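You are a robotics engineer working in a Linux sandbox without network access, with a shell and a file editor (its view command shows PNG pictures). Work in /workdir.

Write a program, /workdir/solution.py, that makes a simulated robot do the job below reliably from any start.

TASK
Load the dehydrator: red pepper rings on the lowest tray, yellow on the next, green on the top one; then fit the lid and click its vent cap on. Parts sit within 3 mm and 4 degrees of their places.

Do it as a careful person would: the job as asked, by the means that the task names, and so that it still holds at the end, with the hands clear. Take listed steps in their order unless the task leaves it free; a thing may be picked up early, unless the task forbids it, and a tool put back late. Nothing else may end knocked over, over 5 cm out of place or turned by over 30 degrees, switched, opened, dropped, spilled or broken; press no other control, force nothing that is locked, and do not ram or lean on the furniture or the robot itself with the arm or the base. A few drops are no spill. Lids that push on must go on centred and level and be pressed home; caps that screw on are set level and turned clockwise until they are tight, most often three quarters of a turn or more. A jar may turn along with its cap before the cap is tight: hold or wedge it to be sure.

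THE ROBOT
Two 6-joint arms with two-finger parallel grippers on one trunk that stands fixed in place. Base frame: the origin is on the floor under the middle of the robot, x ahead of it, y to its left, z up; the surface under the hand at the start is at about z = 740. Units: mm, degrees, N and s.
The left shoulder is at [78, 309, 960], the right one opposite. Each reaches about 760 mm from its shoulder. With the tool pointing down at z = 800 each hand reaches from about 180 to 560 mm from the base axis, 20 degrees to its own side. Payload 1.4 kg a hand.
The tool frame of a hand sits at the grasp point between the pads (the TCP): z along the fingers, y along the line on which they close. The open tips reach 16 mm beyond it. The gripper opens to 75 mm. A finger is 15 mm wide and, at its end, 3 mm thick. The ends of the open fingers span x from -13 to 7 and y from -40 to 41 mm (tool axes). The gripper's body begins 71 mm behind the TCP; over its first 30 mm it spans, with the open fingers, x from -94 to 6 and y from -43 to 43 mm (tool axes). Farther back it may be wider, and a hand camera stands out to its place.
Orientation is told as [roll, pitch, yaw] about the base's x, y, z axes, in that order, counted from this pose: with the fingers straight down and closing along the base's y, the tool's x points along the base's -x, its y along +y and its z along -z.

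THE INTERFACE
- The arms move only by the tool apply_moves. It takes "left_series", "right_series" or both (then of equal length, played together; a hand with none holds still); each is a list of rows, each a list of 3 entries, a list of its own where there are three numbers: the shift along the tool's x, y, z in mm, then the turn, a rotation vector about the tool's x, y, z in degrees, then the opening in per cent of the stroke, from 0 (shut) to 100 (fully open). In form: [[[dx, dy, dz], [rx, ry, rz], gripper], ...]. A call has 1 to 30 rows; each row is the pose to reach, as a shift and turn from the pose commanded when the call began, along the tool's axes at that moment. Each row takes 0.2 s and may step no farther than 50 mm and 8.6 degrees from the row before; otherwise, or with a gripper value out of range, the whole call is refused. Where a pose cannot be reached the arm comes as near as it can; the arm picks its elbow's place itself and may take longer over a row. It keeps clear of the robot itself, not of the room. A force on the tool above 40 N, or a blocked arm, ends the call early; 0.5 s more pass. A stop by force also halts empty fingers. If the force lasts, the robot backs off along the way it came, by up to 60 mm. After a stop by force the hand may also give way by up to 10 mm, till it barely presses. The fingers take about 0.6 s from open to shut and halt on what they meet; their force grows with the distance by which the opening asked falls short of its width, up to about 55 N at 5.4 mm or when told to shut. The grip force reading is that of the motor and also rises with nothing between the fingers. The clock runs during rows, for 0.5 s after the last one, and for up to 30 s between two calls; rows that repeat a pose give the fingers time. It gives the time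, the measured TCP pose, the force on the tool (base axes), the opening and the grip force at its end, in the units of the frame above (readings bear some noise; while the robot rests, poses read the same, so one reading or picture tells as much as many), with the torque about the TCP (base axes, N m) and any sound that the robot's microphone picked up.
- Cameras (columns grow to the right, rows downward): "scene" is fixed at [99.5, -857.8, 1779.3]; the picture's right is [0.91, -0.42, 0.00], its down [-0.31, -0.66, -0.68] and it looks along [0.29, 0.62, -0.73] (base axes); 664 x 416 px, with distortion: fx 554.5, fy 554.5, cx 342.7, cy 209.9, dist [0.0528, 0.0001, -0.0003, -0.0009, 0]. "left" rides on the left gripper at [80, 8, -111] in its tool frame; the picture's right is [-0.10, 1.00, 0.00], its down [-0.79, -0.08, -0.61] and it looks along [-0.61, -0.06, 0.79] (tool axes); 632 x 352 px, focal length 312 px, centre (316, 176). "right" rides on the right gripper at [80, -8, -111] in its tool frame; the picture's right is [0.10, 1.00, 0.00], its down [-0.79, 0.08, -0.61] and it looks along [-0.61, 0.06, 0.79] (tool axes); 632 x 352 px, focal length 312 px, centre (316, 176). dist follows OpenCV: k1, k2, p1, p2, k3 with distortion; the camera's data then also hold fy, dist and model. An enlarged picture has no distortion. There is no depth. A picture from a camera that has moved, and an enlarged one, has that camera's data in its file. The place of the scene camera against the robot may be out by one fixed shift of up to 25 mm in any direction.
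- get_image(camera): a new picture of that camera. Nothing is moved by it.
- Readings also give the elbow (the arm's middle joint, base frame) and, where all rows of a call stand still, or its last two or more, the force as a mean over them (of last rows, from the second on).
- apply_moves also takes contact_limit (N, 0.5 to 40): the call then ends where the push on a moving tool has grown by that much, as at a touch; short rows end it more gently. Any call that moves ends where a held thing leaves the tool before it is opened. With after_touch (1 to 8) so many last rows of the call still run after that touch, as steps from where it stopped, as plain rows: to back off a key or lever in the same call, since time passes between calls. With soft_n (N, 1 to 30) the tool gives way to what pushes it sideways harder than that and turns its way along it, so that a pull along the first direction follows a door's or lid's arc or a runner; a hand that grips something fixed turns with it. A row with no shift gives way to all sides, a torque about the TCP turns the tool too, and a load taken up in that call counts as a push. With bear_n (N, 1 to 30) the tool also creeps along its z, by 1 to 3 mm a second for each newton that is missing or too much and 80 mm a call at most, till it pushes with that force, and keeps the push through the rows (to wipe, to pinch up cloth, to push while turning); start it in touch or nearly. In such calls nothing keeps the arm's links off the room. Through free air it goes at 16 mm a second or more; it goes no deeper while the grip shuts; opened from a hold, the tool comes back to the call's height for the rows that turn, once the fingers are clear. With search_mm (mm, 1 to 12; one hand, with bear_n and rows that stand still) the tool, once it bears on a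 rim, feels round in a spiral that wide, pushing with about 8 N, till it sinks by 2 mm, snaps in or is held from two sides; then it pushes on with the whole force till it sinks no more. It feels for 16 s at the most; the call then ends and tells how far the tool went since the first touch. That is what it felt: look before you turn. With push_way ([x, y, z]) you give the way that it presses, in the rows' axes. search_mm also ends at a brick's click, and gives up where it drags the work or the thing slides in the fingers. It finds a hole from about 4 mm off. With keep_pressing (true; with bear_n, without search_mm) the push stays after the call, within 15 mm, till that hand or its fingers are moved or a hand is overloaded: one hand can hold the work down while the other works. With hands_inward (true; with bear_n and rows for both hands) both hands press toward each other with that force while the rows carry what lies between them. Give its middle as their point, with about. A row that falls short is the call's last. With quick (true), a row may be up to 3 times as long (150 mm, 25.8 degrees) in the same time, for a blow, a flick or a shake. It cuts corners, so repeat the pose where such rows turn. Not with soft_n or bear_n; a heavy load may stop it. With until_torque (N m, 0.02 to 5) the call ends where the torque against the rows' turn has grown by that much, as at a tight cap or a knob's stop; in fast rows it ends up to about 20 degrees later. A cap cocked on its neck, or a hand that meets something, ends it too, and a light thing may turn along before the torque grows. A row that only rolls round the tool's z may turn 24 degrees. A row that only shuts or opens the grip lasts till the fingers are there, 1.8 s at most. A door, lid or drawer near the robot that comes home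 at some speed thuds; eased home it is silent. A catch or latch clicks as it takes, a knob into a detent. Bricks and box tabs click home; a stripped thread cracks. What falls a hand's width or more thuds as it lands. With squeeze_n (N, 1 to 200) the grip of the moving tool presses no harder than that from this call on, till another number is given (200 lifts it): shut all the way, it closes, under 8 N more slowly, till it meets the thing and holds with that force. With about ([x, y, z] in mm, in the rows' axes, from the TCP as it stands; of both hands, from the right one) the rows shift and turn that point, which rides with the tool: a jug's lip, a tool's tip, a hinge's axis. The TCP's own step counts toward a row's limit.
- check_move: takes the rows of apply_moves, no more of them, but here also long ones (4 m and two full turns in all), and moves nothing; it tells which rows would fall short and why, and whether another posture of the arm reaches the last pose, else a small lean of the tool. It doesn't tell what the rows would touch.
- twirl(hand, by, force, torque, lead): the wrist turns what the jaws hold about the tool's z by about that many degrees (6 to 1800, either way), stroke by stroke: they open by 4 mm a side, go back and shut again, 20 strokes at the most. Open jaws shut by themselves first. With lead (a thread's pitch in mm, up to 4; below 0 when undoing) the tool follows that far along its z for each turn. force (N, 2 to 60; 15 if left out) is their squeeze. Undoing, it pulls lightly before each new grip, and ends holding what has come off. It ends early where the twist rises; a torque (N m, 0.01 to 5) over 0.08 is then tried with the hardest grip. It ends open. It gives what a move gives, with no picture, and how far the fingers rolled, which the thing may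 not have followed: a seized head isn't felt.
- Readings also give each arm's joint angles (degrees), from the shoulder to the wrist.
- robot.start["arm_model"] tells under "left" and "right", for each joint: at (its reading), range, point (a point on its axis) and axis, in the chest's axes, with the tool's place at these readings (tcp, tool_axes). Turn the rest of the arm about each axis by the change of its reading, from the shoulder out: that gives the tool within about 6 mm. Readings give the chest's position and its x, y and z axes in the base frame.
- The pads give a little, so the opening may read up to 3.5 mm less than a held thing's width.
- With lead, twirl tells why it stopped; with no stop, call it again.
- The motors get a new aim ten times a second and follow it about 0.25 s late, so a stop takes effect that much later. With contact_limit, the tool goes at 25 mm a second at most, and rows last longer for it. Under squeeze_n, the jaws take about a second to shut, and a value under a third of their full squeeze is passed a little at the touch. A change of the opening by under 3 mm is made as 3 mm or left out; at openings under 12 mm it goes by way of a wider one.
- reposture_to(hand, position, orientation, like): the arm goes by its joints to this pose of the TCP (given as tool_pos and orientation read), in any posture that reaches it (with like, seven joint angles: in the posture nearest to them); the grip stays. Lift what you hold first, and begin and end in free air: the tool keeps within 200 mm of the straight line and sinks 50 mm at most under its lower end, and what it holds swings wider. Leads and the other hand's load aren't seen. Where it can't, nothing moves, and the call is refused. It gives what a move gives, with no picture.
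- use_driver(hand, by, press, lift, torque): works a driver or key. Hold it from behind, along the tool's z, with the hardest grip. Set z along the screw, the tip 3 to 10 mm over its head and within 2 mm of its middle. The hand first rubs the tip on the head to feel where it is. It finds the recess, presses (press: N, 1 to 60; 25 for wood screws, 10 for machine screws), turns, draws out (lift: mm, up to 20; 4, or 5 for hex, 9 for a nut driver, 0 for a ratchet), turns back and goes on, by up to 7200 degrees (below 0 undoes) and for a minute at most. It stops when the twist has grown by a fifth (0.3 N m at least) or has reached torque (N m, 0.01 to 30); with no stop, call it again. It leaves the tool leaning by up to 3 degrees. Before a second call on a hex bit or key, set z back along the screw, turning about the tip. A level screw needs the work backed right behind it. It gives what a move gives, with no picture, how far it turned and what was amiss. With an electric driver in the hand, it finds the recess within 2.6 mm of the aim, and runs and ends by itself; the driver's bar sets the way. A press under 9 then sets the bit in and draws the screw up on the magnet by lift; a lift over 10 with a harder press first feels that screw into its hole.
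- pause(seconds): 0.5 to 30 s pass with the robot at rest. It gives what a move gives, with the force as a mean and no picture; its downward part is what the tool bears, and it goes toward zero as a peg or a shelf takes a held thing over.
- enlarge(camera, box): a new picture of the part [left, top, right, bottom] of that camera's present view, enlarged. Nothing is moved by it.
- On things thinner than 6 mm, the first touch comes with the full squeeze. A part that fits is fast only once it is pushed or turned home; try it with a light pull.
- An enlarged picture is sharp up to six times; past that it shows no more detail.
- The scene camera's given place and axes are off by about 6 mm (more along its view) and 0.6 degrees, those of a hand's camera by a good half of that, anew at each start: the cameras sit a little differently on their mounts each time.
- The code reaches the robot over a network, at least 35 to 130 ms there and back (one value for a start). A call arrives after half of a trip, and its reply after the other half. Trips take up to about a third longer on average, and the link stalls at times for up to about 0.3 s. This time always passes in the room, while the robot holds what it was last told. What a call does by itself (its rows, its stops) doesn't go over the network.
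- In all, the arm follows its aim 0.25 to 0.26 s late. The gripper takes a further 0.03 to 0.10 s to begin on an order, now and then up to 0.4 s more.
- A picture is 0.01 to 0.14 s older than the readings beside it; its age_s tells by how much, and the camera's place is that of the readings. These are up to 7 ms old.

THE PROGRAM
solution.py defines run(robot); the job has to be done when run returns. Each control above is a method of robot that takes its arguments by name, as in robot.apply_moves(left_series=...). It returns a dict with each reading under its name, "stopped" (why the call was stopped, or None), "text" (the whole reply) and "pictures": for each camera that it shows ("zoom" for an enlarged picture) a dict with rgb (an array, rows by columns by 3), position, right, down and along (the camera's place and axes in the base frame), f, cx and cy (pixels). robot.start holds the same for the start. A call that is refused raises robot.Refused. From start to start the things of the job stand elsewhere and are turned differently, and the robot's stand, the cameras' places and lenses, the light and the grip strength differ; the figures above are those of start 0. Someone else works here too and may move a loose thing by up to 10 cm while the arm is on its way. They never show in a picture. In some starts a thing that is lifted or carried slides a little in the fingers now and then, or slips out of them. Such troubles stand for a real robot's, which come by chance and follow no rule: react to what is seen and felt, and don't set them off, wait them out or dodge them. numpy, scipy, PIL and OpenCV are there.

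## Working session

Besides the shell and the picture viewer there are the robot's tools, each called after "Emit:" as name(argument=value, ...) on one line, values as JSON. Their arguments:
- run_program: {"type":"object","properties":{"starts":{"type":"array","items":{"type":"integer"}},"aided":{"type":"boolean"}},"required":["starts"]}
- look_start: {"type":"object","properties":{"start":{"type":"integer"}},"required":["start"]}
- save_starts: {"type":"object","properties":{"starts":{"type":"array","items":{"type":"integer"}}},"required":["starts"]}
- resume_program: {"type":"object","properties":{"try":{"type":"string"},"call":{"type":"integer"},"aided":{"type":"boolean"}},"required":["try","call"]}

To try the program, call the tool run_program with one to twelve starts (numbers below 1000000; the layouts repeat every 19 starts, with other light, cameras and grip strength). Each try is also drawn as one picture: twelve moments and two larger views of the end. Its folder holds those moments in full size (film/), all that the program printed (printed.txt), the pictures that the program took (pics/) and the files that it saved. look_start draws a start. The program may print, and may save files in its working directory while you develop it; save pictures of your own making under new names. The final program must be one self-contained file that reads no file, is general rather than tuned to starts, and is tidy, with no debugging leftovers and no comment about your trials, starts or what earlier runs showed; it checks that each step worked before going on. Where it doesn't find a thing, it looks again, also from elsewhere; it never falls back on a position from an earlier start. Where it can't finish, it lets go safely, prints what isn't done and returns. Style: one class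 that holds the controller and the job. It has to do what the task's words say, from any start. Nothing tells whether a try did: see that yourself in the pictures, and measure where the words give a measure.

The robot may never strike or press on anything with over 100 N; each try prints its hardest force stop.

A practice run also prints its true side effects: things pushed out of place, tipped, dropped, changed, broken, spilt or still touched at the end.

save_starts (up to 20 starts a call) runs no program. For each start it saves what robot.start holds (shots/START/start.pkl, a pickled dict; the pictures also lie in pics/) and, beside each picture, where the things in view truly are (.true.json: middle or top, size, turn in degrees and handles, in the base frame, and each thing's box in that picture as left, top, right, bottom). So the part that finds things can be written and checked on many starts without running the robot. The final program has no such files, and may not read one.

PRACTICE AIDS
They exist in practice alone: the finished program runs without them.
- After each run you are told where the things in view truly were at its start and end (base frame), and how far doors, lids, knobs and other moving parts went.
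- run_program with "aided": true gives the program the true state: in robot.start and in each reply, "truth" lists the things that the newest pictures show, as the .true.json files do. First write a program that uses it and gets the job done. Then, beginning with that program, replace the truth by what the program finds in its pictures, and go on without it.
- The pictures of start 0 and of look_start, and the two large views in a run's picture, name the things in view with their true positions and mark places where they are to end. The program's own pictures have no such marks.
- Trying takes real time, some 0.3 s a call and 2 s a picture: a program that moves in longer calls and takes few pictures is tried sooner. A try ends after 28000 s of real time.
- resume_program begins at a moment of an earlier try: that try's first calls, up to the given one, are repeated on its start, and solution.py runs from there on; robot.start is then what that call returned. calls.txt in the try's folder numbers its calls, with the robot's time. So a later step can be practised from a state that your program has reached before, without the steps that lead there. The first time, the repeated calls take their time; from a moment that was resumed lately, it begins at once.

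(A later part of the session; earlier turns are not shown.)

```bash
cd /workdir; cat src/f_track.py src/g_grip.py
```

```text
    # ---------------------------------------------------------------- keeping track of things

    def inside_board(self, point):
        """How far inside the cutting board's outline the point is (below 0: outside)."""
        return -1e3 if self.board is None else cv2.pointPolygonTest(self.board, (float(point[0]), float(point[1])), True)

    def inside_table(self, point):
        return min(*(point[:2] - self.table[0]), *(self.table[1] - point[:2]))

    def floor(self, point):
        return BOARD_Z if self.inside_board(point) > 0 else TABLE_Z

    def floor_map(self, views, images, centre, half):
        """A plan of what the images show on a level, each place taken from the nearest views."""
        total = count = 0
        for view, image in zip(views, images):
            plan, seen, cells = self.plan_view(self.hiding(view, self.stack), image, centre, half, 4)
            weight = seen * (400 / np.linalg.norm(cells - view.pos, axis=2)) ** 6
            total, count = total + weight * plan, count + weight
        return total / (count + 1e-6), cells

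    def map_table(self, views):
        """Finds the board, which is the largest patch of light wood, the table's edges and the card's foot."""
        tints = [self.tints(view.rgb) for view in views]
        light, cells = self.floor_map(views, [tint.board * (1 - tint.pepper) for tint in tints], np.array([450, 0, BOARD_Z]), 450)
        _, patches, sizes, _ = cv2.connectedComponentsWithStats(cv2.morphologyEx((light > 0.5).astype('u1'), cv2.MORPH_OPEN, np.ones((5, 5))))
        if len(sizes) > 1 and sizes[1:, 4].max() > 1000:
            self.board = cv2.boxPoints(cv2.minAreaRect(cells[patches == 1 + sizes[1:, 4].argmax(), :2].astype('f4')))
        grey, cells = self.floor_map(views, [tint.grey - 0.45 for tint in tints], np.r_[self.base.pos[:2], TABLE_Z], 700)
        xs, ys, wood = cells[0, :, 0], cells[:, 0, 1], grey < 0
        self.table = np.array([line[share > 0.35 * share.max()][[0, -1]] for line, share in ((xs, wood.mean(0)), (ys, wood.mean(1)))]).T
        covered = ((grey > 0)[abs(ys - self.base.pos[1]) < 112].mean(0) > 0.6) & (xs > self.base.pos[0] + RADIUS['base'] + 10)
        self.card_foot = xs[covered.argmax()] - 5

    def hiding(self, view, things):
        """A copy of the view in which what these things cover counts as not in sight."""
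        free, circle = view.free.copy(), self.turn(2, np.arange(0, 360, 12) * DEG)[:, :, 0]
        for thing in things:
            edges = np.vstack([(RADIUS[thing.kind] + 1) * circle - depth * UP for depth in (0, HEIGHT[thing.kind])])
            corners = np.clip(self.project(view, thing.pos + edges @ thing.rot.T), -9999, 9999)
            cv2.fillConvexPoly(free, cv2.convexHull(corners.astype('i4')), 0)
        return Record(**{**vars(view), 'free': free})

    def loose(self, *kinds):
        return [thing for thing in self.things if thing.kind in kinds and not thing.placed]

    def forget(self, thing):
        self.things = [other for other in self.things if other is not thing]

    def note(self, view, centre, half, kinds=LOOSE, nearest_wins=False):
        """Brings the list of loose things up to date with a picture; returns those that it shows."""
        shown = []
        for found in self.discover(self.hiding(view, self.stack), np.r_[centre[:2], (TABLE_Z + BOARD_Z) / 2], half, kinds):
            found.placed, found.range = False, np.linalg.norm(found.pos - view.pos) ** 2 / (view.pos - found.pos)[2] / found.shown
            alike = COLOURS if found.kind in COLOURS else ('tray', 'lid') if found.kind != 'cap' else ('cap',)
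            known = min(self.loose(*alike), key=lambda thing: self.gap(thing.pos, found.pos), default=None)
            if known is None or self.gap(known.pos, found.pos) > 1.4 * RADIUS[found.kind]:
                known = found
                self.things.append(found)
            elif found.kind == 'lid' != known.kind or nearest_wins and found.range > known.range:
                continue
            vars(known).update(vars(found))
            shown.append(known)
        return shown

    def nearer_arm(self, point):
        return self.left if point[1] > 100 else self.right

    def survey(self):
        """Looks over the whole table for the board and the loose things."""
        views = [self.look_at(self.nearer_arm(patch), patch, 360) for patch in PATCHES[::-1]]
        self.map_table([view for view in views if view])
        for view, patch in zip(views, PATCHES[::-1]):
            if view:
                self.note(view, patch, 250, nearest_wins=True)
        for kind in LOOSE:
            self.search(kind, COUNT[kind])

    def search(self, kind, count):
        """Looks from ever new sides, first at the stack and near it, till so many loose things of the kind are known."""
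        for turn in (35, -35) if len(self.stack) > 1 else ():
            if len(self.loose(kind)) < count:
                self.note_top(self.overview(300, turn), COLOURS if kind in COLOURS else [kind])
        for turn, patch in itertools.product((30, -30, 5), sorted(PATCHES, key=lambda patch: self.gap(patch, self.base.pos))):
            view = len(self.loose(kind)) < count and self.look_at(self.nearer_arm(patch), patch, 330, turn)
            if view:
                self.note(view, patch, 250)
        return len(self.loose(kind)) >= count

    def inspect(self, arm, thing):
        """Looks closely at a loose thing and its neighbours; forgets it if it is seen to be no longer there."""
        missed = False
        for turn, distance in ((0, 150), (25, 260)):
            view = self.look_at(arm, thing.pos, distance + 2 * RADIUS[thing.kind], turn)
            if view and (self.refit(view, thing) if self.is_on_top(thing) else
                         any(thing is other for other in self.note(view, thing.pos, 140))):
                return True
            missed |= bool(view)
        if missed:
            self.forget(thing)
        return not missed

    # ---------------------------------------------------------------- choosing grips

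    def grips(self, kind):
        """Tool poses in a thing's own frame, by heading and tilt."""
        heading, tilt = np.meshgrid(np.arange(0, 2 * np.pi - 0.01, GRIPS[kind].step), TILTS, indexing='ij')
        back = -9 * np.sin(tilt)
        height = -GRIPS[kind].depth + 16 * np.cos(tilt) + 6 * abs(np.sin(tilt))
        return np.stack([back * np.cos(heading), back * np.sin(heading), height], -1), self.tool_axes(heading, tilt)

    def pose_costs(self, arm, pos, rot, opening, skip, least_room=1.5):
        """How awkward tool poses are, for the arm and among the things; infinite where they are impossible."""
        q = self.inverse(arm, pos, rot)
        cost = (0.015 * abs(q[..., 5]) + 0.03 * abs(q[..., 4]) + 0.1 * np.maximum(40 * DEG - q[..., 2], 0)) / DEG
        cost += (np.arccos(np.clip(-rot[..., 2, 2], -1, 1)) / (25 * DEG)) ** 2
        for at, axes in arm.failures:
            cost += 4 * (self.gap(pos, at) < 30) * ((rot * axes).sum((-1, -2)) > 1 + 2 * np.cos(25 * DEG))
        good = self.reachable(arm, q) & (q[..., 2] > LEAST_BEND) & self.reachable(arm, self.inverse(arm, pos + 15 * UP, rot))
        if good.any():
            room = self.clearance(pos[good] + 4 * UP, rot[good], self.hand_balls(arm, opening), skip)
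            cost[good] += np.where(room > least_room, 0.6 * np.maximum(7 - room, 0), np.inf)
        return np.where(good, cost, np.inf)

    def grip_costs(self, arm, thing, at=None):
        """The cost of each grip for taking the thing, or for setting it down at a pose."""
        (pos, rot), pose, small = self.grips(thing.kind), at or thing, RADIUS[thing.kind] < 50
        pos, rot = pose.pos + pos @ pose.rot.T, pose.rot @ rot
        cost = self.pose_costs(arm, pos, rot, WIDTH[thing.kind] + 10 if at else GRIPS[thing.kind].opening, [thing] if at or small else [])
        if thing.kind in COLOURS:
            cost += np.resize([0, 1.2, 1.6, 1.2, 1.6, 1.2], len(cost))[:, None]
        return np.where(small & self.hidden(arm, pos + 15 * UP, rot, pose.pos), np.inf, cost)

    def best_grip(self, arm, thing, target=None):
        """The cheapest grip that also lets the hand set the thing down at the target, as (cost, pos, rot)."""
        cost = self.grip_costs(arm, thing)
        if target:
            alike = round(SYMMETRY[thing.kind] / GRIPS[thing.kind].step)
            placing = self.grip_costs(arm, thing, target) + np.where(abs(TILTS) > GRIPS[thing.kind].most_tilt + DEG, np.inf, 0)
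            cost += np.resize(placing.reshape(-1, alike, len(TILTS)).min(0), cost.shape)
        best = np.unravel_index(cost.argmin(), cost.shape)
        pos, rot = self.grips(thing.kind)
        return Record(cost=cost[best], pos=pos[best], rot=rot[best])

    def handiest(self, arm, target):
        """The target, turned as the held thing's shape allows and the arm likes best; None if it is out of reach."""
        turned = target.rot @ self.turn(2, np.arange(0, 2 * np.pi - 0.01, SYMMETRY[target.kind]))
        rot = turned @ arm.held.rot.T
        cost = self.pose_costs(arm, target.pos - rot @ arm.held.pos, rot, arm.opening + 4, [], -2.0)
        return Record(kind=target.kind, pos=target.pos, rot=turned[cost.argmin()]) if cost.min() < np.inf else None

    def free_spots(self, kind, near, ignore=None):
        """Flat and clear places on the table that the left arm reaches well, the best first."""
        radius, spots = RADIUS[kind], []
        others = [other for other in self.things if other is not ignore]
        for spot in np.array(list(itertools.product(range(260, 540, 15), range(-210, 720, 15))), float):
            room = min(self.gap(spot, other.pos) - RADIUS[other.kind] - radius - 50 * (other is self.base) for other in others)
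            inside, reach = self.inside_board(spot), self.gap(spot, self.left.axis)
            flat = not -radius - 28 < inside < 22 + radius / 5 and self.inside_table(spot) > 40 + radius / 3
            if room > 12 and flat and 300 < reach < 560 and spot[0] > PLATFORM_X + 45 + radius:
                cost = abs(reach - 430) / 60 + self.gap(spot, near) / 200 + max(40 - room, 0) / 10 + max(330 - spot[0], 0) / 30
                spots.append((cost, np.r_[spot, self.floor(spot) + HEIGHT[kind]]))
        return [Record(kind=kind, pos=spot, rot=self.turn(2, self.heading(spot - self.left.axis)))
                for _, spot in sorted(spots, key=lambda spot: spot[0])]

    def cost_there(self, arm, thing, there):
        """The cost of taking the thing if it lay at another pose."""
        things, self.things = self.things, [there if other is thing else other for other in self.things]
        cost, self.things = self.best_grip(arm, there).cost, things
        return cost

    def plan_relay(self, arm, thing):
        """A grip, and a spot on the table from which the left arm takes the thing with ease."""
        taking, (pos, rot), tried, plans = self.grip_costs(arm, thing), self.grips(thing.kind), [], []
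        for there in self.free_spots(thing.kind, thing.pos, thing) if taking.min() < np.inf else ():
            if self.gap(there.pos, arm.axis) > 620 or any(self.gap(there.pos, other) < 40 for other in tried):
                continue
            tried.append(there.pos)
            cost = taking + self.grip_costs(arm, thing, there).min(0)
            best = np.unravel_index(cost.argmin(), cost.shape)
            total = cost[best] + self.cost_there(self.left, thing, there)
            if total < np.inf:
                plans.append(Record(arm=arm, cost=total, pos=pos[best], rot=rot[best], target=there))
            if len(tried) > 25 or len(plans) > 3:
                break
        return min(plans, key=lambda plan: plan.cost, default=None)

    def slide(self, thing, way, length):
        """The points of a slide that bends round the base; None if the thing would meet another, the board's edge or the card."""
        along, radius = np.linspace(0, length, 1 + length // 20), RADIUS[thing.kind]
        points = thing.pos + np.outer(along, way)
        least = np.minimum(self.gap(thing.pos, self.base.pos) + along / 4, RADIUS['base'] + radius + 20)
        points += (points - self.base.pos) * (1, 1, 0) * np.maximum(least / self.gap(points, self.base.pos) - 1, 0)[:, None]
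        rooms = [self.gap(points, other.pos) - RADIUS[other.kind] for other in self.things if other is not thing and not other.placed]
        rooms += [self.card_foot - points[:, 0], np.array([self.inside_table(point) - 50 + radius for point in points])]
        if self.floor(thing.pos) == TABLE_Z:
            rooms.append(np.array([-self.inside_board(point) for point in points]))
        clear = all(room.min() > min(room[0] - 2, radius + 8) for room in rooms)
        return points if clear and self.gap(points[1:], points[:-1]).max() < 30 else None

    def strokes(self, thing):
        """Slides that make the thing easier to take, or at least bring it nearer, as (cost, points), the best first."""
        strokes = []
        for way, length in itertools.product(self.turn(2, np.arange(60, 301, 20) * DEG)[:, :, 0], (50, 80, 120, 160)):
            points = self.slide(thing, way, length)
            if points is not None:
                there = Record(kind=thing.kind, pos=points[-1], rot=thing.rot)
                gain = self.gap(thing.pos, self.left.axis) - self.gap(there.pos, self.left.axis)
                cost = min(*(self.cost_there(arm, thing, there) for arm in self.arms), 25 - gain / 10 if gain > 20 else np.inf)
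                strokes.append((cost + length / 40, points))
        return sorted(strokes, key=lambda stroke: stroke[0])

    def plan_drag(self, arm, thing):
        """A stroke of the shut fingers' tips that draws the thing to where a hand can take it."""
        out, depth, _ = DRAGS[thing.kind]
        toward, tilt, roll = np.array(list(itertools.product(range(-90, 91, 18), range(5, 56, 5), range(-110, 111, 22)))).T * DEG
        rot = self.tool_axes(self.heading(thing.pos - arm.axis) + toward, tilt) @ self.turn(2, toward - roll)
        tip = FINGERTIP[2] * rot[..., 2] - np.outer(FINGERTIP[0] * abs(rot[:, 2, 0]) - depth, UP)
        blind, best = self.hidden(arm, thing.pos - tip + 20 * UP, rot, thing.pos), Record(cost=np.inf)
        first = 0 if out else self.pose_costs(arm, thing.pos - tip, rot, 0.0, [thing], -4.0)
        for after, points in self.strokes(thing) if np.isfinite(first).any() else ():
            way = (points[-1] - points[0]) / self.gap(points[-1], points[0])
            cost = after + first / 2 + 4 * blind + 4 * np.maximum(-rot[..., 2] @ way, 0)
            for step in (-1, len(points) // 2, 0)[:2 + bool(out)]:
                hopeful = cost < best.cost
                at = points[step] + out * way - tip[hopeful]
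                cost[hopeful] += self.pose_costs(arm, at, rot[hopeful], 0.0, [thing] if step else [], -4.0) / 2
            if cost.min() < best.cost:
                index = cost.argmin()
                best = Record(arm=arm, cost=cost[index], start=out * way - tip[index], rot=rot[index], path=points - points[0], blind=blind[index])
        return best if best.cost < np.inf else None
```

```bash
cd /workdir; cat src/h_stack.py src/j_job.py src/z_run.py
```

```text
    # ---------------------------------------------------------------- the dehydrator

    def refit(self, view, thing, reach=6, spread=(4, 4 * DEG), turns=(0.0,)):
        """Corrects the pose of a thing from the picture; tells whether it is there."""
        found = self.locate(view, thing, reach, spread, turns)
        if found.match < 0.85 * LEAST_MATCH[thing.kind] or found.shown < 0.1:
            return False
        if thing.kind in COLOURS and found.match < 0.65 and self.ring_colour(view, found) is None:
            return False
        thing.pos, thing.rot, thing.match = found.pos, found.rot, found.match
        if thing.kind == 'tray':
            self.turn_to_spokes(view, thing)
        return True

    def is_on_top(self, thing):
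        top = self.stack[-1]
        return self.gap(thing.pos, top.pos) < 100 and thing.pos[2] - top.pos[2] > (15 if RADIUS[thing.kind] > 50 else -22) and thing is not top

    def on_top(self):
        return list(filter(self.is_on_top, self.things))

    def has_room(self, found):
        """Whether a thing can be where it seems to be: not in a known one, nor, if it is a ring, in the tray's hub."""
        top = self.stack[-1]
        if found.kind in COLOURS and top.kind == 'tray' and found.pos[2] < top.pos[2] - 8:
            return self.gap(found.pos, top.pos) > 38 and all(self.gap(found.pos, thing.pos) > 45 for thing in self.on_top())
        return all(self.gap(found.pos, thing.pos) > 20 for thing in self.on_top() if RADIUS[thing.kind] == RADIUS[found.kind])

    def note_top(self, view, kinds):
        """Adds those things to the list that the picture shows on top of the stack."""
        for found in self.discover(view, self.stack[-1].pos - FOOT_DEPTH[kinds[0]] * UP, 90, kinds) if view else ():
            if self.is_on_top(found) and self.has_room(found):
                self.things.append(Record(**vars(found), placed=False, range=0.0))

    def shift_stack(self, shift):
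        for thing in [thing for thing in self.things if thing.placed or self.is_on_top(thing)]:
            thing.pos = thing.pos + shift

    def refit_stack(self, view):
        """Moves the idea of the dehydrator to where this picture shows its top; returns that shift.

        The lid's edge alone, with its tube hidden by the cap, tells neither its height nor its lean."""
        top = Record(**vars(self.stack[-1]))
        covers = self.on_top() + ([self.carried(view.arm)] if view.arm.held else [])
        spread = (0.1, 0.03 * DEG) if top.kind == 'lid' and covers else (4, 4 * DEG)
        if not self.refit(self.hiding(view, covers), top, 6, spread):
            return None
        shift = top.pos - self.stack[-1].pos
        self.shift_stack(shift)
        return shift

    def turn_base(self):
        """Finds the base's turn by its label: first with both hands, then with the left one facing it."""
        def sight(arm, front, aside):
            label = self.base.pos + self.turn(2, front) @ (RADIUS['base'] - 25, 0, -20)
            turn = np.clip(self.wrap(front + np.pi - self.heading(label - arm.axis)) / DEG, -60, 60)
            view, top = self.look_at(arm, label, 260, turn + aside, 30), Record(**vars(self.stack[-1]))
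            if view:
                self.refit(view, top)
            return view and (view, self.base.pos + top.pos - self.stack[-1].pos)

        sights = [sight(arm, self.heading(arm.axis - self.base.pos), 0) for arm in self.arms[::-1]]
        front = self.front_of_base(filter(None, sights))
        sights = [sight(self.left, front, aside) for aside in (-15, 15)]
        closer = self.front_of_base(filter(None, sights))
        self.base.rot = self.turn(2, closer if abs(self.wrap(closer - front)) < 6 * DEG else front)

    def overview(self, distance=250, turn=0):
        return self.look_at(self.left, self.stack[-1].pos - (12, 0, 10), distance, turn, -4)

    def find_stack(self):
        """Looks at the dehydrator from above, and follows it if it was moved; returns the picture."""
        for distance, turn in ((250, 0), (360, 0), (360, 30)):
            top, view = self.stack[-1], self.overview(distance, turn)
            if view and self.refit_stack(view) is not None:
                return view
            for middle in self.circle_votes(view, top.kind, top.pos, 130, 0.2) if view else ():
                moved = Record(kind=top.kind, pos=middle, rot=top.rot)
                if self.refit(view, moved) and abs(moved.pos[2] - top.pos[2]) < 8:
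                    self.shift_stack(moved.pos - top.pos)
                    self.turn_base()
                    self.gauge = None
                    return self.find_stack()
        raise Trouble('the dehydrator was not found again')

    def place_on_top(self, kind):
        return Record(kind=kind, pos=self.stack[-1].pos + RISE[kind] * UP, rot=self.base.rot)

    def check_part(self, kind):
        """Looks whether a tray, the lid or the cap has come to lie on the stack, and adds it if it sits in its place."""
        if sum(thing.kind == kind for thing in self.things) < COUNT[kind]:
            self.note_top(self.overview(320), [kind])
        place, part = self.place_on_top(kind), next(filter(self.is_on_top, self.loose(kind)), None)
        if part is None:
            self.find_stack()
            return False
        view = self.overview(290)
        if not (view and self.refit(self.look(self.left, part.pos, 40) if kind == 'cap' else view, part)):
            self.forget(part)
        elif self.is_seated(part, place) and (self.snapped or kind != 'cap'):
            self.shift_stack((part.pos - place.pos) * (1, 1, 0))
            part.pos, part.rot, part.placed = self.place_on_top(kind).pos, self.level(part.rot), True
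            self.stack.append(part)
        return part.placed

    def is_seated(self, part, place):
        return self.gap(part.pos, place.pos) < 8 and abs(part.pos[2] - place.pos[2]) + RADIUS[part.kind] / 2 * self.lean(part.rot) < 3.4

    def measure_drift(self):
        """Finds how far the play of the parts has let the top of the stack wander off the base's axis.

        All these pictures are taken from one pose, reached the same way, so the arm's errors cancel."""
        arm, top = self.left, Record(**vars(self.stack[-1]))
        self.gauge = self.gauge or Record(q=self.viewpoint(arm, self.base.pos + (-12, 0, 100), 240, 0, -4), axis=None)
        self.use(arm)
        self.travel(arm, self.gauge.q + 2 * DEG)
        self.follow(arm, [self.gauge.q], pace=0.3)
        seen = self.refit(self.hiding(self.look(arm, top.pos, RADIUS[top.kind] + 12), self.on_top()), top)
        if seen and (self.gauge.axis is None or self.gap(top.pos, self.gauge.axis) > PLAY * len(self.stack)):
            self.gauge.axis = top.pos
        self.drift = (top.pos - self.gauge.axis) * (1, 1, 0) if seen else np.zeros(3)

    def ring_places(self, colour):
        middle = self.stack[-1].pos - self.drift / 2 + (HEIGHT[colour] - GRID_DEPTH) * UP
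        spokes = (self.base.rot @ self.turn(2, np.arange(45, 360, 90) * DEG))[:, :, 0]
        return [Record(kind=colour, pos=middle + RING_PLACE * spoke, rot=self.base.rot) for spoke in spokes]

    def offset(self, ring, place):
        """How far a ring is off its place, as a share of what the job allows."""
        turn = self.wrap(self.heading((place.rot.T @ ring.rot)[:, 0]), SYMMETRY[ring.kind])
        return max(self.gap(ring.pos, place.pos) / MOST_SHIFT, abs(turn) / MOST_TURN)

    def in_place(self, ring, place):
        """Measures a ring and the top tray from close by, and tells whether the ring lies well enough."""
        view = self.look_at(self.left, ring.pos, 190, 0, -12)
        shift = view and self.refit_stack(view)
        if shift is None:
            return False
        place.pos = place.pos + shift
        ring.pos, ring.rot = np.r_[ring.pos[:2], place.pos[2]], self.level(ring.rot)
        seen = self.refit(self.look(self.left, ring.pos, 34), ring, 3, (0.02, 0.02 * DEG), np.arange(-6, 7, 3) * DEG)
        return seen and self.offset(ring, place) < (0.8 if ring.placed else 0.6)

    def check_rings(self, colour):
        """Looks which rings lie on the top tray, and returns the places that still lack theirs."""
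        def on_tray():
            return [thing for thing in self.on_top() if thing.kind in COLOURS]

        view, turns = self.find_stack(), np.arange(-8, 9, 4) * DEG
        unseen = [ring for ring in on_tray() if not (self.refit(view, ring, 4, (0.2, 0.5 * DEG), turns) and ring.match > 0.5)]
        for ring in unseen:
            self.forget(ring)
        self.note_top(view, COLOURS)
        self.things += [ring for ring in unseen if ring.placed and self.has_room(ring)]
        rings = on_tray()
        for ring in rings:
            place = min(self.ring_places(colour), key=lambda place: self.gap(place.pos, ring.pos))
            if not ring.placed or self.offset(ring, place) > 1.2 or len(rings) == COUNT[colour]:
                ring.placed = ring.kind == colour and self.offset(ring, place) < 2.5 and self.in_place(ring, place)
        return [place for place in self.ring_places(colour) if not any(ring.placed and self.gap(ring.pos, place.pos) < 9 for ring in rings)]

    # ---------------------------------------------------------------- the job

    def prepare(self):
        """Calibrates both arms and finds all things."""
        for arm in self.arms:
            self.relax(arm)
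        self.base = self.search_base()
        self.base.placed = True
        self.things = [self.base]
        for arm in self.arms:
            if not self.calibrate(arm) and not self.calibrate(arm):
                raise Trouble(f'the {arm.name} arm could not be calibrated')
        self.stack, self.card_foot = [self.base], self.base.pos[0] + 170
        self.survey()
        self.turn_base()

    def relay(self, thing):
        """Brings a thing into the left arm's easy reach, or nearer to it; tells whether there was a way."""
        for planner in (self.plan_relay, self.plan_drag)[:1 + (thing.kind in DRAGS)]:
            plan = min(filter(None, (planner(arm, thing) for arm in self.arms)), key=lambda plan: plan.cost, default=None)
            if plan is None:
                continue
            plan = self.inspect(plan.arm, thing) and planner(plan.arm, thing)
            if plan and planner == self.plan_drag:
                self.drag(thing, plan)
            elif plan and self.take(plan.arm, thing, plan) and not self.set_down(plan.arm, plan.target):
                self.set_aside(plan.arm)
            if plan is not None:
                return True
        return False

    def choose(self, things, targets):
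        """The handiest grip by which the left arm can bring one of the things to one of the targets."""
        choices = [Record(thing=thing, target=target, **vars(self.best_grip(self.left, thing, target)))
                   for thing, target in itertools.product(things, targets)]
        return min(choices, key=lambda choice: choice.cost)

    def fetch(self, kind, targets):
        """Takes a thing of the kind into the left hand, relaying it if need be, and carries it over a target.

        Returns that target, or None if a step failed; the hand is then empty."""
        arm = self.left
        for _ in range(5):
            if not self.search(kind, 1):
                raise Trouble(f'a {NAMES[kind]} was not found')
            things = list(filter(self.is_on_top, self.loose(kind))) or self.loose(kind)
            choice = self.choose(things, targets)
            if choice.cost < HANDY or not any(map(self.relay, sorted(things, key=lambda thing: self.gap(thing.pos, arm.axis)))):
                break
        else:
            return None
        on_top = self.is_on_top(choice.thing)
        if not (on_top or self.inspect(arm, choice.thing)):
            return None
        choice = self.choose([choice.thing], targets)
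        if choice.cost == np.inf or not (on_top or kind in COLOURS or self.rehearse(choice)) or not self.take(arm, choice.thing, choice):
            return None
        target = self.handiest(arm, choice.target)
        if target and self.carry_to(arm, target):
            return target
        self.set_aside(arm)
        return None

    def rehearse(self, choice):
        """Measures the dehydrator from just over the pose in which the hand will fit a part that hides it."""
        arm, target = self.left, choice.target
        arm.held = Record(kind=target.kind, pos=-choice.pos @ choice.rot, rot=choice.rot.T)
        target, arm.grip = self.handiest(arm, target), STROKE
        pose, arm.held = self.tool_for(arm, target, 15), None
        self.hover(arm, *pose)
        if self.refit_stack(self.look(arm)) is not None:
            self.move_to(arm, *pose)
        shift = self.refit_stack(self.look(arm))
        self.rise(arm)
        choice.target.pos = self.place_on_top(target.kind).pos
        return shift is not None

    def centre_top(self, most):
        """Nudges the top of the stack onto the base's axis if it is farther off than that; tells whether it was."""
        self.measure_drift()
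        was_off = np.linalg.norm(self.drift) > most
        for _ in range(3):
            if np.linalg.norm(self.drift) > most:
                self.nudge(self.left, -self.drift)
                self.measure_drift()
        return was_off

    def add_part(self, kind):
        """Fits a tray, the lid or the cap onto the stack."""
        fit = self.click_on if kind == 'cap' else self.seat
        for _ in range(10):
            if self.check_part(kind):
                self.centre_top(MOST_DRIFT)
                return
            self.clear_base()
            if self.gauge is None:
                self.measure_drift()
            target = self.fetch(kind, [self.place_on_top(kind)])
            if target and fit(self.left, target):
                self.let_go(self.left)
            elif target:
                self.set_aside(self.left)
        raise Trouble(f'the {NAMES[kind]} could not be fitted')

    def lay_rings(self, colour):
        """Lays four rings of the colour on the top tray, and again where one is off its place."""
        for _ in range(20):
            empty = self.check_rings(colour)
            if not empty:
                return
            target = self.fetch(colour, empty)
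            if target and self.guide(self.left, target, 3):
                self.let_go(self.left)
            elif target:
                self.set_aside(self.left)
        raise Trouble(f'the {colour} rings could not all be laid')

    def add_rings(self, colour):
        self.lay_rings(colour)
        if self.centre_top(1.5 * MOST_DRIFT):
            self.lay_rings(colour)

    def clear_base(self):
        """Moves the rings that have strayed onto the stack, and the small things that the full stack would put out of reach."""
        tall = Record(kind='base', pos=self.base.pos + (3 * RISE['tray'] + 5) * UP, rot=np.eye(3), placed=True)
        for _ in range(8):
            strays = list(filter(self.is_on_top, self.loose(*COLOURS)))
            beside = [thing for thing in self.loose(*COLOURS, 'cap') if 100 < self.gap(thing.pos, tall.pos) < 320]
            self.things, self.stack = self.things + [tall], self.stack + [tall]
            cut_off = [thing for thing in beside if min(self.best_grip(arm, thing).cost for arm in self.arms) > EASY]
            self.forget(self.stack.pop())
            if not any(map(self.relay, strays + cut_off)):
                return

    def work(self):
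        """Does the steps in their order; where one fails, lets go and tells what is left."""
        steps = [('find the parts', self.prepare)]
        for colour in COLOURS:
            steps += [(f'fit the tray for the {colour} rings', partial(self.add_part, 'tray')),
                      (f'lay the {colour} rings', partial(self.add_rings, colour))]
        steps += [('fit the lid', partial(self.add_part, 'lid')), ('click the vent cap on', partial(self.add_part, 'cap'))]
        try:
            while steps:
                steps[0][1]()
                del steps[0]
        except (Trouble, self.robot.Refused) as trouble:
            print(f'Stopped: {trouble}. Not done: ' + '; '.join(name for name, _ in steps) + '.')
        for arm in self.arms:
            self.withdraw(arm)

    def withdraw(self, arm):
        """Sets down what the hand still holds and takes it out of the way."""
        try:
            if arm.held:
                self.set_aside(arm)
            self.park(arm)
        except (Trouble, self.robot.Refused) as trouble:
            print(f'The {arm.name} hand could not be cleared: {trouble}.')


def run(robot):
    DehydratorJob(robot).work()
```

```bash
cd /workdir; cat src/i_hand.py; cat dev/dbg.py dev/full.py
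```

```text
    # ---------------------------------------------------------------- taking and putting

    def has_hold(self, arm):
        return abs(arm.opening - WIDTH[arm.held.kind]) < 9

    def carried(self, arm):
        pos, rot = self.pose(arm)
        return Record(kind=arm.held.kind, pos=pos + rot @ arm.held.pos, rot=rot @ arm.held.rot)

    def hold(self, arm, thing):
        pos, rot = self.pose(arm)
        arm.held = Record(kind=thing.kind, pos=(thing.pos - pos) @ rot, rot=rot.T @ thing.rot)

    @staticmethod
    def is_edge_on(view, thing):
        """Whether the camera is too low to tell the thing's place."""
        return (view.pos - thing.pos) @ thing.rot[:, 2] < 18

    def refit_held(self, arm, view):
        """Measures how the thing sits in the fingers, in which it may have slid or swung; tells whether it is there."""
        if not self.has_hold(arm):
            return False
        thing, small = self.carried(arm), RADIUS[arm.held.kind] < 50
        if self.is_edge_on(view, thing):
            return True
        turns = np.arange(-15, 16, 5) * DEG if small else (0.0,)
        fits = [thing] if self.refit(view, thing, 6, (5, 6 * DEG), turns) else []
        if not fits or thing.match < 0.58:
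            slides = np.array(list(itertools.product(np.arange(-10, 11, 1.5), [0], np.arange(-3, 12, 1.5), range(-36, 37, 6 if small else 2))))
            slid = self.best_pose(view, self.carried(arm), slides[:, :3] @ view.tool.T, np.outer(slides[:, 3] * DEG, view.tool[:, 1]))
            fits += [slid] if self.refit(view, slid, 3, (5, 6 * DEG), turns) else []
        if fits:
            self.hold(arm, max(fits, key=lambda fit: fit.match))
        return bool(fits)

    def sight(self, arm, thing):
        """Corrects the pose of a loose thing under the hand; tells whether it is there."""
        view = self.look(arm)
        if self.is_edge_on(view, thing) or self.refit(view, thing):
            return True
        for found in self.discover(view, thing.pos - HEIGHT[thing.kind] * UP, 35, [thing.kind])[:1]:
            thing.pos = found.pos
        return self.refit(view, thing, 12, (8, 6 * DEG), np.arange(-8, 9, 8) * DEG)

    def give_up(self, arm, pos, rot):
        """Backs off from a tool pose that did not work, so that another one is chosen next."""
        arm.failures.append((pos, rot))
        self.rise(arm)

    def take(self, arm, thing, grip):
        """Grips a thing and lifts it; tells whether the hand has it."""
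        def above(height):
            return thing.pos + thing.rot @ grip.pos + height * UP, thing.rot @ grip.rot

        rule = GRIPS[thing.kind]
        self.use(arm)
        arm.grip = rule.opening
        self.hover(arm, *above(0))
        for height in (15, 0):
            if not (self.sight(arm, thing) and self.move_to(arm, *above(height))):
                self.give_up(arm, *above(0))
                return False
        self.settle(arm, *above(0), (0.4, 0.4, 0.7, 15, 15, 15), tries=4)
        self.set_grip(arm, 0, squeeze_n=rule.squeeze)
        self.hold(arm, thing)
        self.forget(thing)
        self.rise(arm)
        if self.refit_held(arm, self.look(arm)):
            return True
        self.set_aside(arm)
        return False

    def tool_for(self, arm, target, height):
        """The tool pose that holds the thing so high over the target."""
        rot = target.rot @ arm.held.rot.T
        return target.pos + height * UP - rot @ arm.held.pos, rot

    def let_go(self, arm):
        """Opens the fingers and draws them off upward; the thing is loose again."""
        thing, arm.held = self.carried(arm), None
        thing.placed, thing.range = False, 0.0
        self.set_grip(arm, arm.opening + 12)
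        self.things.append(thing)
        self.rise(arm)
        return thing

    def carry_to(self, arm, target):
        """Brings the held thing over the target; tells whether it is still held."""
        self.hover(arm, *self.tool_for(arm, target, 0))
        return self.refit_held(arm, self.look(arm))

    def set_down(self, arm, spot):
        """Sets the held thing on a spot of the table; tells whether it got there."""
        spot = self.handiest(arm, spot)
        if spot is None:
            return False
        self.carry_to(arm, spot)
        if self.has_hold(arm):
            self.move_to(arm, *self.tool_for(arm, spot, 8))
            self.move_to(arm, *self.tool_for(arm, spot, -2), learning=0)
        if self.has_hold(arm):
            self.let_go(arm)
        return arm.held is None

    def set_aside(self, arm):
        """Empties the hand: sets down what it holds on a free spot, or looks for what it has lost."""
        kind, here = arm.held.kind, self.pose(arm)[0]
        for spot in self.free_spots(kind, here):
            if not self.has_hold(arm) or self.set_down(arm, spot):
                break
        if arm.held and self.has_hold(arm):
            raise Trouble(f'there is no room to set down the {kind}')
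        if arm.held:
            arm.held, here = None, np.r_[self.pose(arm)[0][:2], BOARD_Z]
            self.set_grip(arm, STROKE)
            view = self.look_at(arm, here, 360)
            if view:
                self.note(view, here, 250)
                self.note_top(view, COLOURS if kind in COLOURS else [kind])

    def guide(self, arm, target, height):
        """Brings a ring or the cap to that height over its place by pictures of both; tells whether it got there."""
        weights = (1.5, 1.5, 0.4, 40, 40, 30) if target.kind == 'cap' else (1, 1, 0.5, 8, 8, 55)
        for more in (9, 0, 0, 0, 0):
            shift = self.refit_stack(self.look(arm))
            if shift is None or not self.refit_held(arm, self.look(arm, self.carried(arm).pos, 34)):
                return False
            target.pos = target.pos + shift
            pose = self.tool_for(arm, target, height + more)
            if self.pose(arm)[0][2] > pose[0][2] + 5:
                self.move_to(arm, *pose)
            elif not self.settle(arm, *pose, weights, arm.held.pos, 3) and not more:
                break
        return self.has_hold(arm)

    def click_on(self, arm, target):
        """Slides the cap over the lid's tube and presses it down, harder each time, till it is heard to snap."""
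        self.snapped = False
        for _ in range(4):
            if not self.guide(arm, target, ENGAGE['cap'] + 4):
                return False
            self.move_to(arm, *self.tool_for(arm, target, 5), learning=0)
            if not self.refit_held(arm, self.look(arm, self.carried(arm).pos, 34)):
                return False
            if self.carried(arm).pos[2] - target.pos[2] < ENGAGE['cap'] - 3.5:
                self.move_to(arm, *self.tool_for(arm, target, 0), learning=0)
                for force in PRESS_FORCES:
                    if not self.snapped:
                        self.read(self.robot.apply_moves(**{arm.name + '_series': [[[0, 0, 0], [0, 0, 0], 0]] * 10},
                                                         bear_n=force, push_way=(-UP @ self.pose(arm)[1]).tolist()))
                self.relax(arm)
            if self.snapped:
                return True
            self.move_to(arm, *self.tool_for(arm, target, ENGAGE['cap'] + 12), learning=0)
        return False

    def seat(self, arm, target):
        """Lowers a tray or the lid till its foot drops into the rim, trying the likeliest places in turn.

        Where it stays on the rim, it leans toward the right place."""
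        places = np.array([(x, y, 0) for x in np.arange(-8, 8.1, 0.5) for y in np.arange(-8, 8.1, 0.5)])
        odds = -0.5 * (places ** 2).sum(1) / 2.2 ** 2
        for _ in range(12):
            there = Record(pos=target.pos + places[odds.argmax()], rot=target.rot)
            pose = self.tool_for(arm, there, ENGAGE[target.kind] + 3.5)
            self.move_to(arm, *pose)
            self.settle(arm, *pose, (1.5, 1.5, 0.4, 70, 70, 20), arm.held.pos)
            tried = self.carried(arm).pos - target.pos
            self.move_to(arm, *self.tool_for(arm, there, -2), learning=0)
            if not self.refit_held(arm, self.look(arm)):
                return False
            thing = self.carried(arm)
            if self.is_seated(thing, target):
                return True
            odds += np.tanh((places - tried)[:, :2] @ thing.rot[:2, 2] / (2 * DEG)) - 3 * np.exp(-(self.gap(places, tried) / 1.6) ** 2)
            self.rise(arm, 8)
        return False

    def nudge(self, arm, shift):
        """Shifts the top of the stack within its play: the fingers shut on it about the place where it should be."""
        top = self.stack[-1]
        offsets, rots = self.grips(top.kind)
        offsets, rots = offsets @ top.rot.T + shift + (GRIPS[top.kind].depth - NUDGE_DEPTH) * UP, top.rot @ rots
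        askew = abs(np.cross(rots[..., 1], shift / np.linalg.norm(shift))[..., 2])
        cost = self.pose_costs(arm, top.pos + offsets - 6 * UP, rots, GRIPS[top.kind].opening, []) + 12 * askew
        best = np.unravel_index(cost.argmin(), cost.shape)
        if cost[best] == np.inf:
            return
        offset, rot, arm.grip = offsets[best], rots[best], GRIPS[top.kind].opening
        self.hover(arm, top.pos + offset, rot)
        for height in (12, 0, 0, 0, 0):
            if self.refit_stack(self.look(arm)) is None:
                break
            goal = top.pos + offset + height * UP
            if self.pose(arm)[0][2] > goal[2] + 6:
                self.move_to(arm, goal, rot)
            elif not self.settle(arm, goal, rot, (1.8, 1.8, 0.45, 10, 10, 10), tries=3) and not height:
                self.set_grip(arm, 0, squeeze_n=RING_GRIP.squeeze)
                self.set_grip(arm, GRIPS[top.kind].opening)
                break
        self.rise(arm)

    def drag(self, thing, plan):
        """Draws a thing over the table with the tips of the shut fingers, and looks where it has got to."""
        arm, press = plan.arm, DRAGS[thing.kind][2] * UP
        self.use(arm)
        arm.grip = 0.0
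        self.hover(arm, thing.pos + plan.start, plan.rot)
        for height in (26, 4):
            if not ((plan.blind or self.sight(arm, thing)) and self.move_to(arm, thing.pos + plan.start + height * UP, plan.rot)):
                self.give_up(arm, thing.pos + plan.start, plan.rot)
                return
        self.settle(arm, thing.pos + plan.start + 4 * UP, plan.rot, (0.25, 0.25, 0.3, 5, 5, 5), tries=3)
        path, last = thing.pos + plan.start + plan.path, plan.path[-1] - plan.path[-2]
        for point in (*path, path[-1] + 0.7 * last, path[-1] + 0.2 * last):
            self.move_to(arm, point - press, plan.rot, learning=0)
        thing.pos = thing.pos + plan.path[-1]
        self.rise(arm)
        arm.grip = STROKE
        self.inspect(arm, thing)



# ======== development only
import pickle, time, os
from PIL import Image
np.set_printoptions(precision=2, suppress=True, linewidth=200)
LOG = open('log.txt', 'w')
def say(*a): print(*a, file=LOG, flush=True)
def kind_of(t):
    n = t['name']; return ([k for k in COUNT if k in n.split()[-1] or (k in COLOURS and n.startswith(k))] + [''])[0]
class Spy:
    limit = 1350
    def __init__(s, r, n=0): s.r = r; s.start = r.start; s.Refused = r.Refused; s.n = n; s.pics = 0; s.last = r.start; s.truth = r.start.get('truth'); s.time = 0
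    def __getattr__(s, k):
        f = getattr(s.r, k)
        def call(**kw):
            s.n += 1; out = f(**kw); s.last = out; s.time = out.get('time_s', s.time)
            if out.get('truth'): s.truth = out['truth']
            if s.n == s.limit: raise Trouble('call limit')
            for a in ('left', 'right'):
                F = np.linalg.norm(out.get(a + '_wrist_force', 0))
                if F > 22 and k == 'apply_moves' and a + '_series' in kw: say('    force', s.n, a, np.array(out[a + '_wrist_force']), 'joints', out.get(a + '_joint angles'))
            if out.get('stopped'): say('  !! STOPPED', s.n, k, out['stopped'])
            extra = [l for l in out.get('text', '').split('\n') if l.strip() and not l.startswith(('left_', 'right_', 'chest', 'time', 'head pan'))]
            if k in ('apply_moves', 'pause') and (ALLTEXT or any(w in out.get('text', '') for w in ('as far as', 'sound', 'heard', 'click', 'thud'))): say('  !! TEXT', s.n, k, extra)
            return out
        return call
class Dbg(DehydratorJob):
    tag = ''
    def __init__(self, robot, state=None):
        if state is None: super().__init__(Spy(robot)); return
        d = pickle.loads(state); self.snapped = False; self.gauge = None; self.drift = np.zeros(3); self.table = np.array([[170, -340], [860, 870.]]); vars(self).update(d); [vars(a).setdefault("failures", []) for a in self.arms]; self.robot = Spy(robot, d['ncall'])
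        self.outlines = {kind: self.outline(kind) for kind in COUNT}
    def checkpoint(self, name):
        keep = [a.sights for a in self.arms]
        for a in self.arms: a.sights = [0] * len(a.sights)
        pickle.dump({**{k: v for k, v in vars(self).items() if k not in ('robot', 'outlines')}, 'ncall': self.robot.n}, open('ck_%s.pkl' % name, 'wb'))
        for a, k in zip(self.arms, keep): a.sights = k
        say('CHECKPOINT', name, 'call', self.robot.n, 'time', self.robot.time)
    def view_of(self, arm, picture):
        v = super().view_of(arm, picture); r = self.robot; r.pics += 1; v.id = r.pics
        pickle.dump(dict(pic={k: x for k, x in picture.items() if k != 'rgb'}, png=cv2.imencode('.png', picture['rgb'])[1],
                         arm=Record(**{k: x for k, x in vars(arm).items() if k not in ('sights',)}), nsights=len(arm.sights),
                         things=self.things, stack=self.stack, board=self.board,
                         truth=r.last.get('truth'), tag=self.tag, call=r.n), open('v%03d.pkl' % r.pics, 'wb'))
        return v
    def true(self, kind, near):
        c = [t for t in (self.robot.truth or []) if kind_of(t) == kind]
        if not c: return None
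        t = min(c, key=lambda t: np.linalg.norm(np.array(t['centre']) + HEIGHT[kind] / 2 * UP - near))
        return Record(pos=np.array(t['centre']) + HEIGHT[kind] / 2 * UP, yaw=t['yaw'], tilt=t['tilt'])
    def show(self, t):
        return '%s %s yaw %.1f lean %.1f' % (t.kind, t.pos.round(1), self.heading(self.level(t.rot)[:, 0]) / DEG, self.lean(t.rot) / DEG)
    def locate(self, view, thing, reach, *a, **k):
        f = super().locate(view, thing, reach, *a, **k); self.last_fit = f; return f
    def refit(self, view, thing, *a, **k):
        p0 = thing.pos; ok = super().refit(view, thing, *a, **k); f = self.last_fit; t = self.true(thing.kind, thing.pos)
        say('   refit v%d' % view.id, self.show(thing), 'd', (f.pos - p0).round(1), 'm %.2f s %.2f' % (f.match, f.shown), '' if ok else 'FAIL', t and ('| true %s %s %s' % (t.pos, t.yaw, t.tilt)) or '')
        return ok
    def settle(self, arm, pos, rot, *a, **k):
        n = self.robot.n; m = super().settle(arm, pos, rot, *a, **k)
        say('   settle', m, 'moves', (self.pose(arm)[0] - pos).round(1), (self.vector(self.pose(arm)[1] @ rot.T) / DEG).round(1)); return m
    def set_grip(self, arm, opening, **k):
        super().set_grip(arm, opening, **k); say('   grip', self.robot.n, opening, '->', arm.opening, self.robot.last.get(arm.name + '_grip_force'))
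    def follow(self, arm, path, pace=1.0, **kw):
        q0 = self.angles(arm); ok = super().follow(arm, path, pace, **kw)
        prev = path[-2] if len(path) > 1 else q0
        if VERBOSE or not ok: say('    mv', self.robot.n, arm.name[0], 'dq', ((path[-1] - prev) / DEG).round(1), 'err', (self.angles(arm) - path[-1]) / DEG, 'xyz', (self.pose(arm)[0] - self.forward(arm, path[-1])[0]).round(1), '' if ok else 'FAIL')
        return ok
def _trace(name):
    f = getattr(DehydratorJob, name)
    def g(self, *a, **k):
        say('>' + name, self.robot.n, *[self.show(x) if hasattr(x, 'kind') else getattr(x, 'name', x if isinstance(x, str) else 'cost %.1f tilt %.0f' % (x.cost, np.arccos(-x.rot[2, 2]) / DEG) if hasattr(x, 'cost') else '') for x in a])
        self.tag = name; r = f(self, *a, **k)
        if name in ('take', 'inspect', 'seat', 'guide', 'click_on', 'rehearse', 'relay', 'set_down', 'in_place') and not r: say('<' + name, 'FAILED')
        if name in ('add_part', 'add_rings', 'clear_base'): self.checkpoint('%d_%s' % (len(self.stack), name))
        if name == 'survey': self.checkpoint('survey'); say('table', self.table.ravel(), 'card', self.card_foot, 'board', self.board.round().ravel()); [say('  thing', self.show(t)) for t in self.things]
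        if name == 'measure_drift': t = self.true(self.stack[-1].kind, self.stack[-1].pos); b = self.true('base', self.base.pos); say('<drift', self.stack[-1].kind, self.drift[:2], t and b and (t.pos - b.pos)[:2])
        if name == 'check_rings': say('<check_rings empty', len(r))
        return r
    setattr(Dbg, name, g)
for _n in 'nudge measure_drift in_place take inspect seat guide click_on relay drag set_down set_aside check_rings check_part rehearse survey add_part add_rings clear_base'.split(): _trace(_n)
VERBOSE = False
ALLTEXT = False
STATE = None
def run(robot):
    x = Dbg(robot); x.work(); say('END', x.robot.n, x.robot.time, time.process_time())
```

```bash
cd /workdir/dev; cat rep.py; cat r22.py; cat off.py; grep -ln "sights\|\.tips" *.py; grep -n "within" ../src/*.py | head; cat mkstate.py; cat r21.py; cat r20.py
```

```text
def rep(f,*ps):
    f='/workdir/src/'+f.replace('.py','')+'.py';s=open(f).read()
    for a,b in zip(ps[::2],ps[1::2]):
        assert a in s,(f,a);s=s.replace(a,b)
    open(f,'w').write(s)
def meth(f,name,new):
    import re
    f='/workdir/src/'+f.replace('.py','')+'.py';s=open(f).read()
    m=re.search(r'(    @staticmethod\n)?    def %s\(.*?\n\n(?=    (def |@|# --)|\Z)'%name,s,re.S);assert m,name
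    open(f,'w').write(s[:m.start()]+(new.strip('\n')+'\n\n' if new else '')+s[m.end():])
from off import *
g,j=offline();globals().update(g)
for run in sorted(glob.glob('/workdir/runs/034*')):
    out=[];z0=None
    for f in sorted(glob.glob(run+'/v*.pkl')):
        d=pickle.load(open(f,'rb'))
        if d['tag']!='measure_drift' or len(d['stack'])not in(1,4,5,6): continue
        n=len(d['stack']);v=loadv(j,f);j.things=d['things'];j.stack=d['stack'];top=Record(**vars(j.stack[-1]))
        if not j.refit(j.hiding(v,j.on_top()),top): continue
        if n==1: 
            if z0 is None: z0=top.pos.copy();ray=(v.pos-top.pos)/(v.pos-top.pos)[2];out.append('ray %s'%ray[:2])
            continue
        dz=top.pos[2]-z0[2]-(j.stack[-1].pos[2]-j.stack[0].pos[2]);ray=(v.pos-top.pos)/(v.pos-top.pos)[2]
        s='%s dz%.1f %s>%s'%(top.kind[0],dz,(top.pos-z0)[:2].round(1),(top.pos-dz*ray-z0)[:2].round(1))
        if n==6:
            lid=Record(**vars(j.stack[-2]));lid.pos=np.r_[lid.pos[:2],z0[2]+112];lid.rot=np.eye(3)
            w=j.hiding(v,[top]);ok=j.refit(w,lid,6,(.1,.03*DEG));s+=' lid %s %.2f %.2f'%((lid.pos-z0)[:2].round(1),lid.match,w.f/v.arm.camera.f)
        if n==4 and out[-1][0]=='t': out.pop()
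        out.append(s)
    print(run[-7:],' | '.join(out))
import sys,pickle,glob,json,time,numpy as np
from PIL import Image
np.set_printoptions(precision=2,suppress=True,linewidth=170)
def build(names):
    g={};exec(compile(''.join(open(f'/workdir/src/{n}.py').read() for n in names),'core','exec'),g);return g
import cv2
def draw(j,v,things,sc=1,crop=None):
    im=cv2.resize(np.clip(255*(np.maximum(v.rgb,0)/255)**.7,0,255).astype('u1'),None,fx=sc,fy=sc,interpolation=cv2.INTER_CUBIC)
    m=cv2.resize(v.free,None,fx=sc,fy=sc)<.5;im[m,2]=np.minimum(im[m,2].astype(int)+50,255)
    for t in things:
        if t is None: continue
        if isinstance(t,np.ndarray): cv2.circle(im,tuple(((j.project(v,t)+.5)*sc).astype(int)),3,(255,0,255),-1);continue
        S=j.in_sight(v,t,j.outlines[t.kind])
        for p in j.project(v,t.pos+S[:,:3]@t.rot.T): cv2.circle(im,tuple(np.round((p+.5)*sc-.5).astype(int)),0,(0,255,255),-1)
        p=j.project(v,t.pos)*sc;cv2.putText(im,'%s %.2f %.2f'%(t.kind[0],getattr(t,'match',0),getattr(t,'shown',0)),(int(p[0])-20,int(p[1])),0,.35,(255,255,255))
    return im
def mont(ims,cols,name='/workdir/dev/m1.png'):
    h=max(i.shape[0] for i in ims);w=max(i.shape[1] for i in ims);rows=-(-len(ims)//cols);o=np.zeros((rows*h,cols*w,3),'u1')
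    for k,i in enumerate(ims): o[k//cols*h:k//cols*h+i.shape[0],k%cols*w:k%cols*w+i.shape[1]]=i
    Image.fromarray(o).save(name)
def offline(extra=()):
    import os
    g=build(sorted(f[:-3] for f in os.listdir('/workdir/src') if f.endswith('.py')));C=g['DehydratorJob'];j=C.__new__(C)
    j.outlines={k:j.outline(k) for k in g['COUNT']};j.things=[];return g,j
def loadv(j,f,errors=None,white=None):
    d=pickle.load(open(f,'rb'));a=d['arm'];a.sights=[0]*d['nsights'];a.held=None;a.shift=getattr(a,'shift',np.zeros(3))
    if errors is not None: a.errors=errors;a.sights=[0]
    if white is not None: a.white=white
    v=j.view_of(a,dict(d['pic'],rgb=cv2.imdecode(d['png'],1)));v.tag=d['tag'];v.truth=d['truth'];v.file=f;v.call=d['call'];return v
dbg.py
k10.py
k2.py
k3.py
k8.py
k9.py
mkstate.py
off.py
q25.py
q26.py
q31.py
q40.py
r16.py
r17.py
x3.py
../src/c_see.py:144:        """The best edge within reach (mm) of each point; tells which were in view and which were found."""
../src/c_see.py:158:    def best_pose(self, view, thing, shifts, turns, within=np.inf):
../src/c_see.py:161:        points = points[np.hypot(points[:, 0], points[:, 1]) < within]
../src/c_see2.py:5:        """Fits the thing within reach (mm) of where it is thought to be, trying the given turns about its axis."""
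../src/c_see2.py:25:        within, around = np.sort(list(means(inside)), axis=0), -np.sort(-np.array(list(means(outside))), axis=0)
../src/c_see2.py:26:        score = np.nan_to_num(within[:5].mean(0) - around[1:5].mean(0)) * (self.gap(cells, centre) < half)
../src/c_see2.py:114:        """All things of these kinds that the picture shows within half of centre, a point of the floor."""
../src/i_hand.py:180:        """Shifts the top of the stack within its play: the fingers shut on it about the place where it should be."""
# usage: mkstate.py RUN checkpoint view  -> /workdir/dev/state.pkl (the state just after that picture)
import sys,glob,pickle
run=glob.glob('/workdir/runs/%s*'%sys.argv[1])[0]
ck=pickle.load(open(run+'/ck_%s.pkl'%sys.argv[2],'rb'));d=pickle.load(open(run+'/v%03d.pkl'%int(sys.argv[3]),'rb'))
a=d['arm'];a.sights=[0]*d['nsights'];i=int(a.name=='right');ck['arms'][i]=ck[a.name]=a
ck.update(things=d['things'],stack=d['stack'],base=d['stack'][0],ncall=d['call'])
pickle.dump(ck,open('/workdir/dev/state.pkl','wb'))
from off import *
import resource
g,j=offline();globals().update(g)
run='/workdir/runs/'+sys.argv[1]
fs=sorted(glob.glob(run+'/v*.pkl'));ds=[pickle.load(open(f,'rb')) for f in fs]
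sel=[f for f,d in zip(fs,ds) if d['tag']=='survey'][:12];d=ds[-1]
j.things=d['things'][:1];j.stack=d['stack'][:1];j.base=j.stack[0];j.board=None;j.card_foot=j.base.pos[0]+170
def mem(s): print(s,resource.getrusage(0).ru_maxrss//1024,'MB',round(time.process_time(),1),flush=True)
mem('start');views=[loadv(j,f) for f in sel];mem('views %d'%len(views))
j.map_table(views);mem('map')
for v,p in zip(views,PATCHES[::-1]): j.note(v,p,250,nearest_wins=True);mem('note %d'%len(j.things))
from off import *
g,j=offline();globals().update(g)
for run,ks in (('029_start12',(292,295)),('029_start5',(83,86,89))):
  ck=pickle.load(open('/workdir/runs/%s/ck_survey.pkl'%run,'rb'));vars(j).update(ck)
  for k in ks:
    f='/workdir/runs/%s/v%03d.pkl'%(run,k);d=pickle.load(open(f,'rb'));v=loadv(j,f);t0=time.time()
    c=np.array([498,100,745.]) if '12' in run else np.array([480,-152,745.])
    for t in j.discover(v,c,140,LOOSE): print(run,k,t.kind,t.pos,round(t.match,2),round(j.lean(t.rot)/DEG),round(time.time()-t0,2))
```

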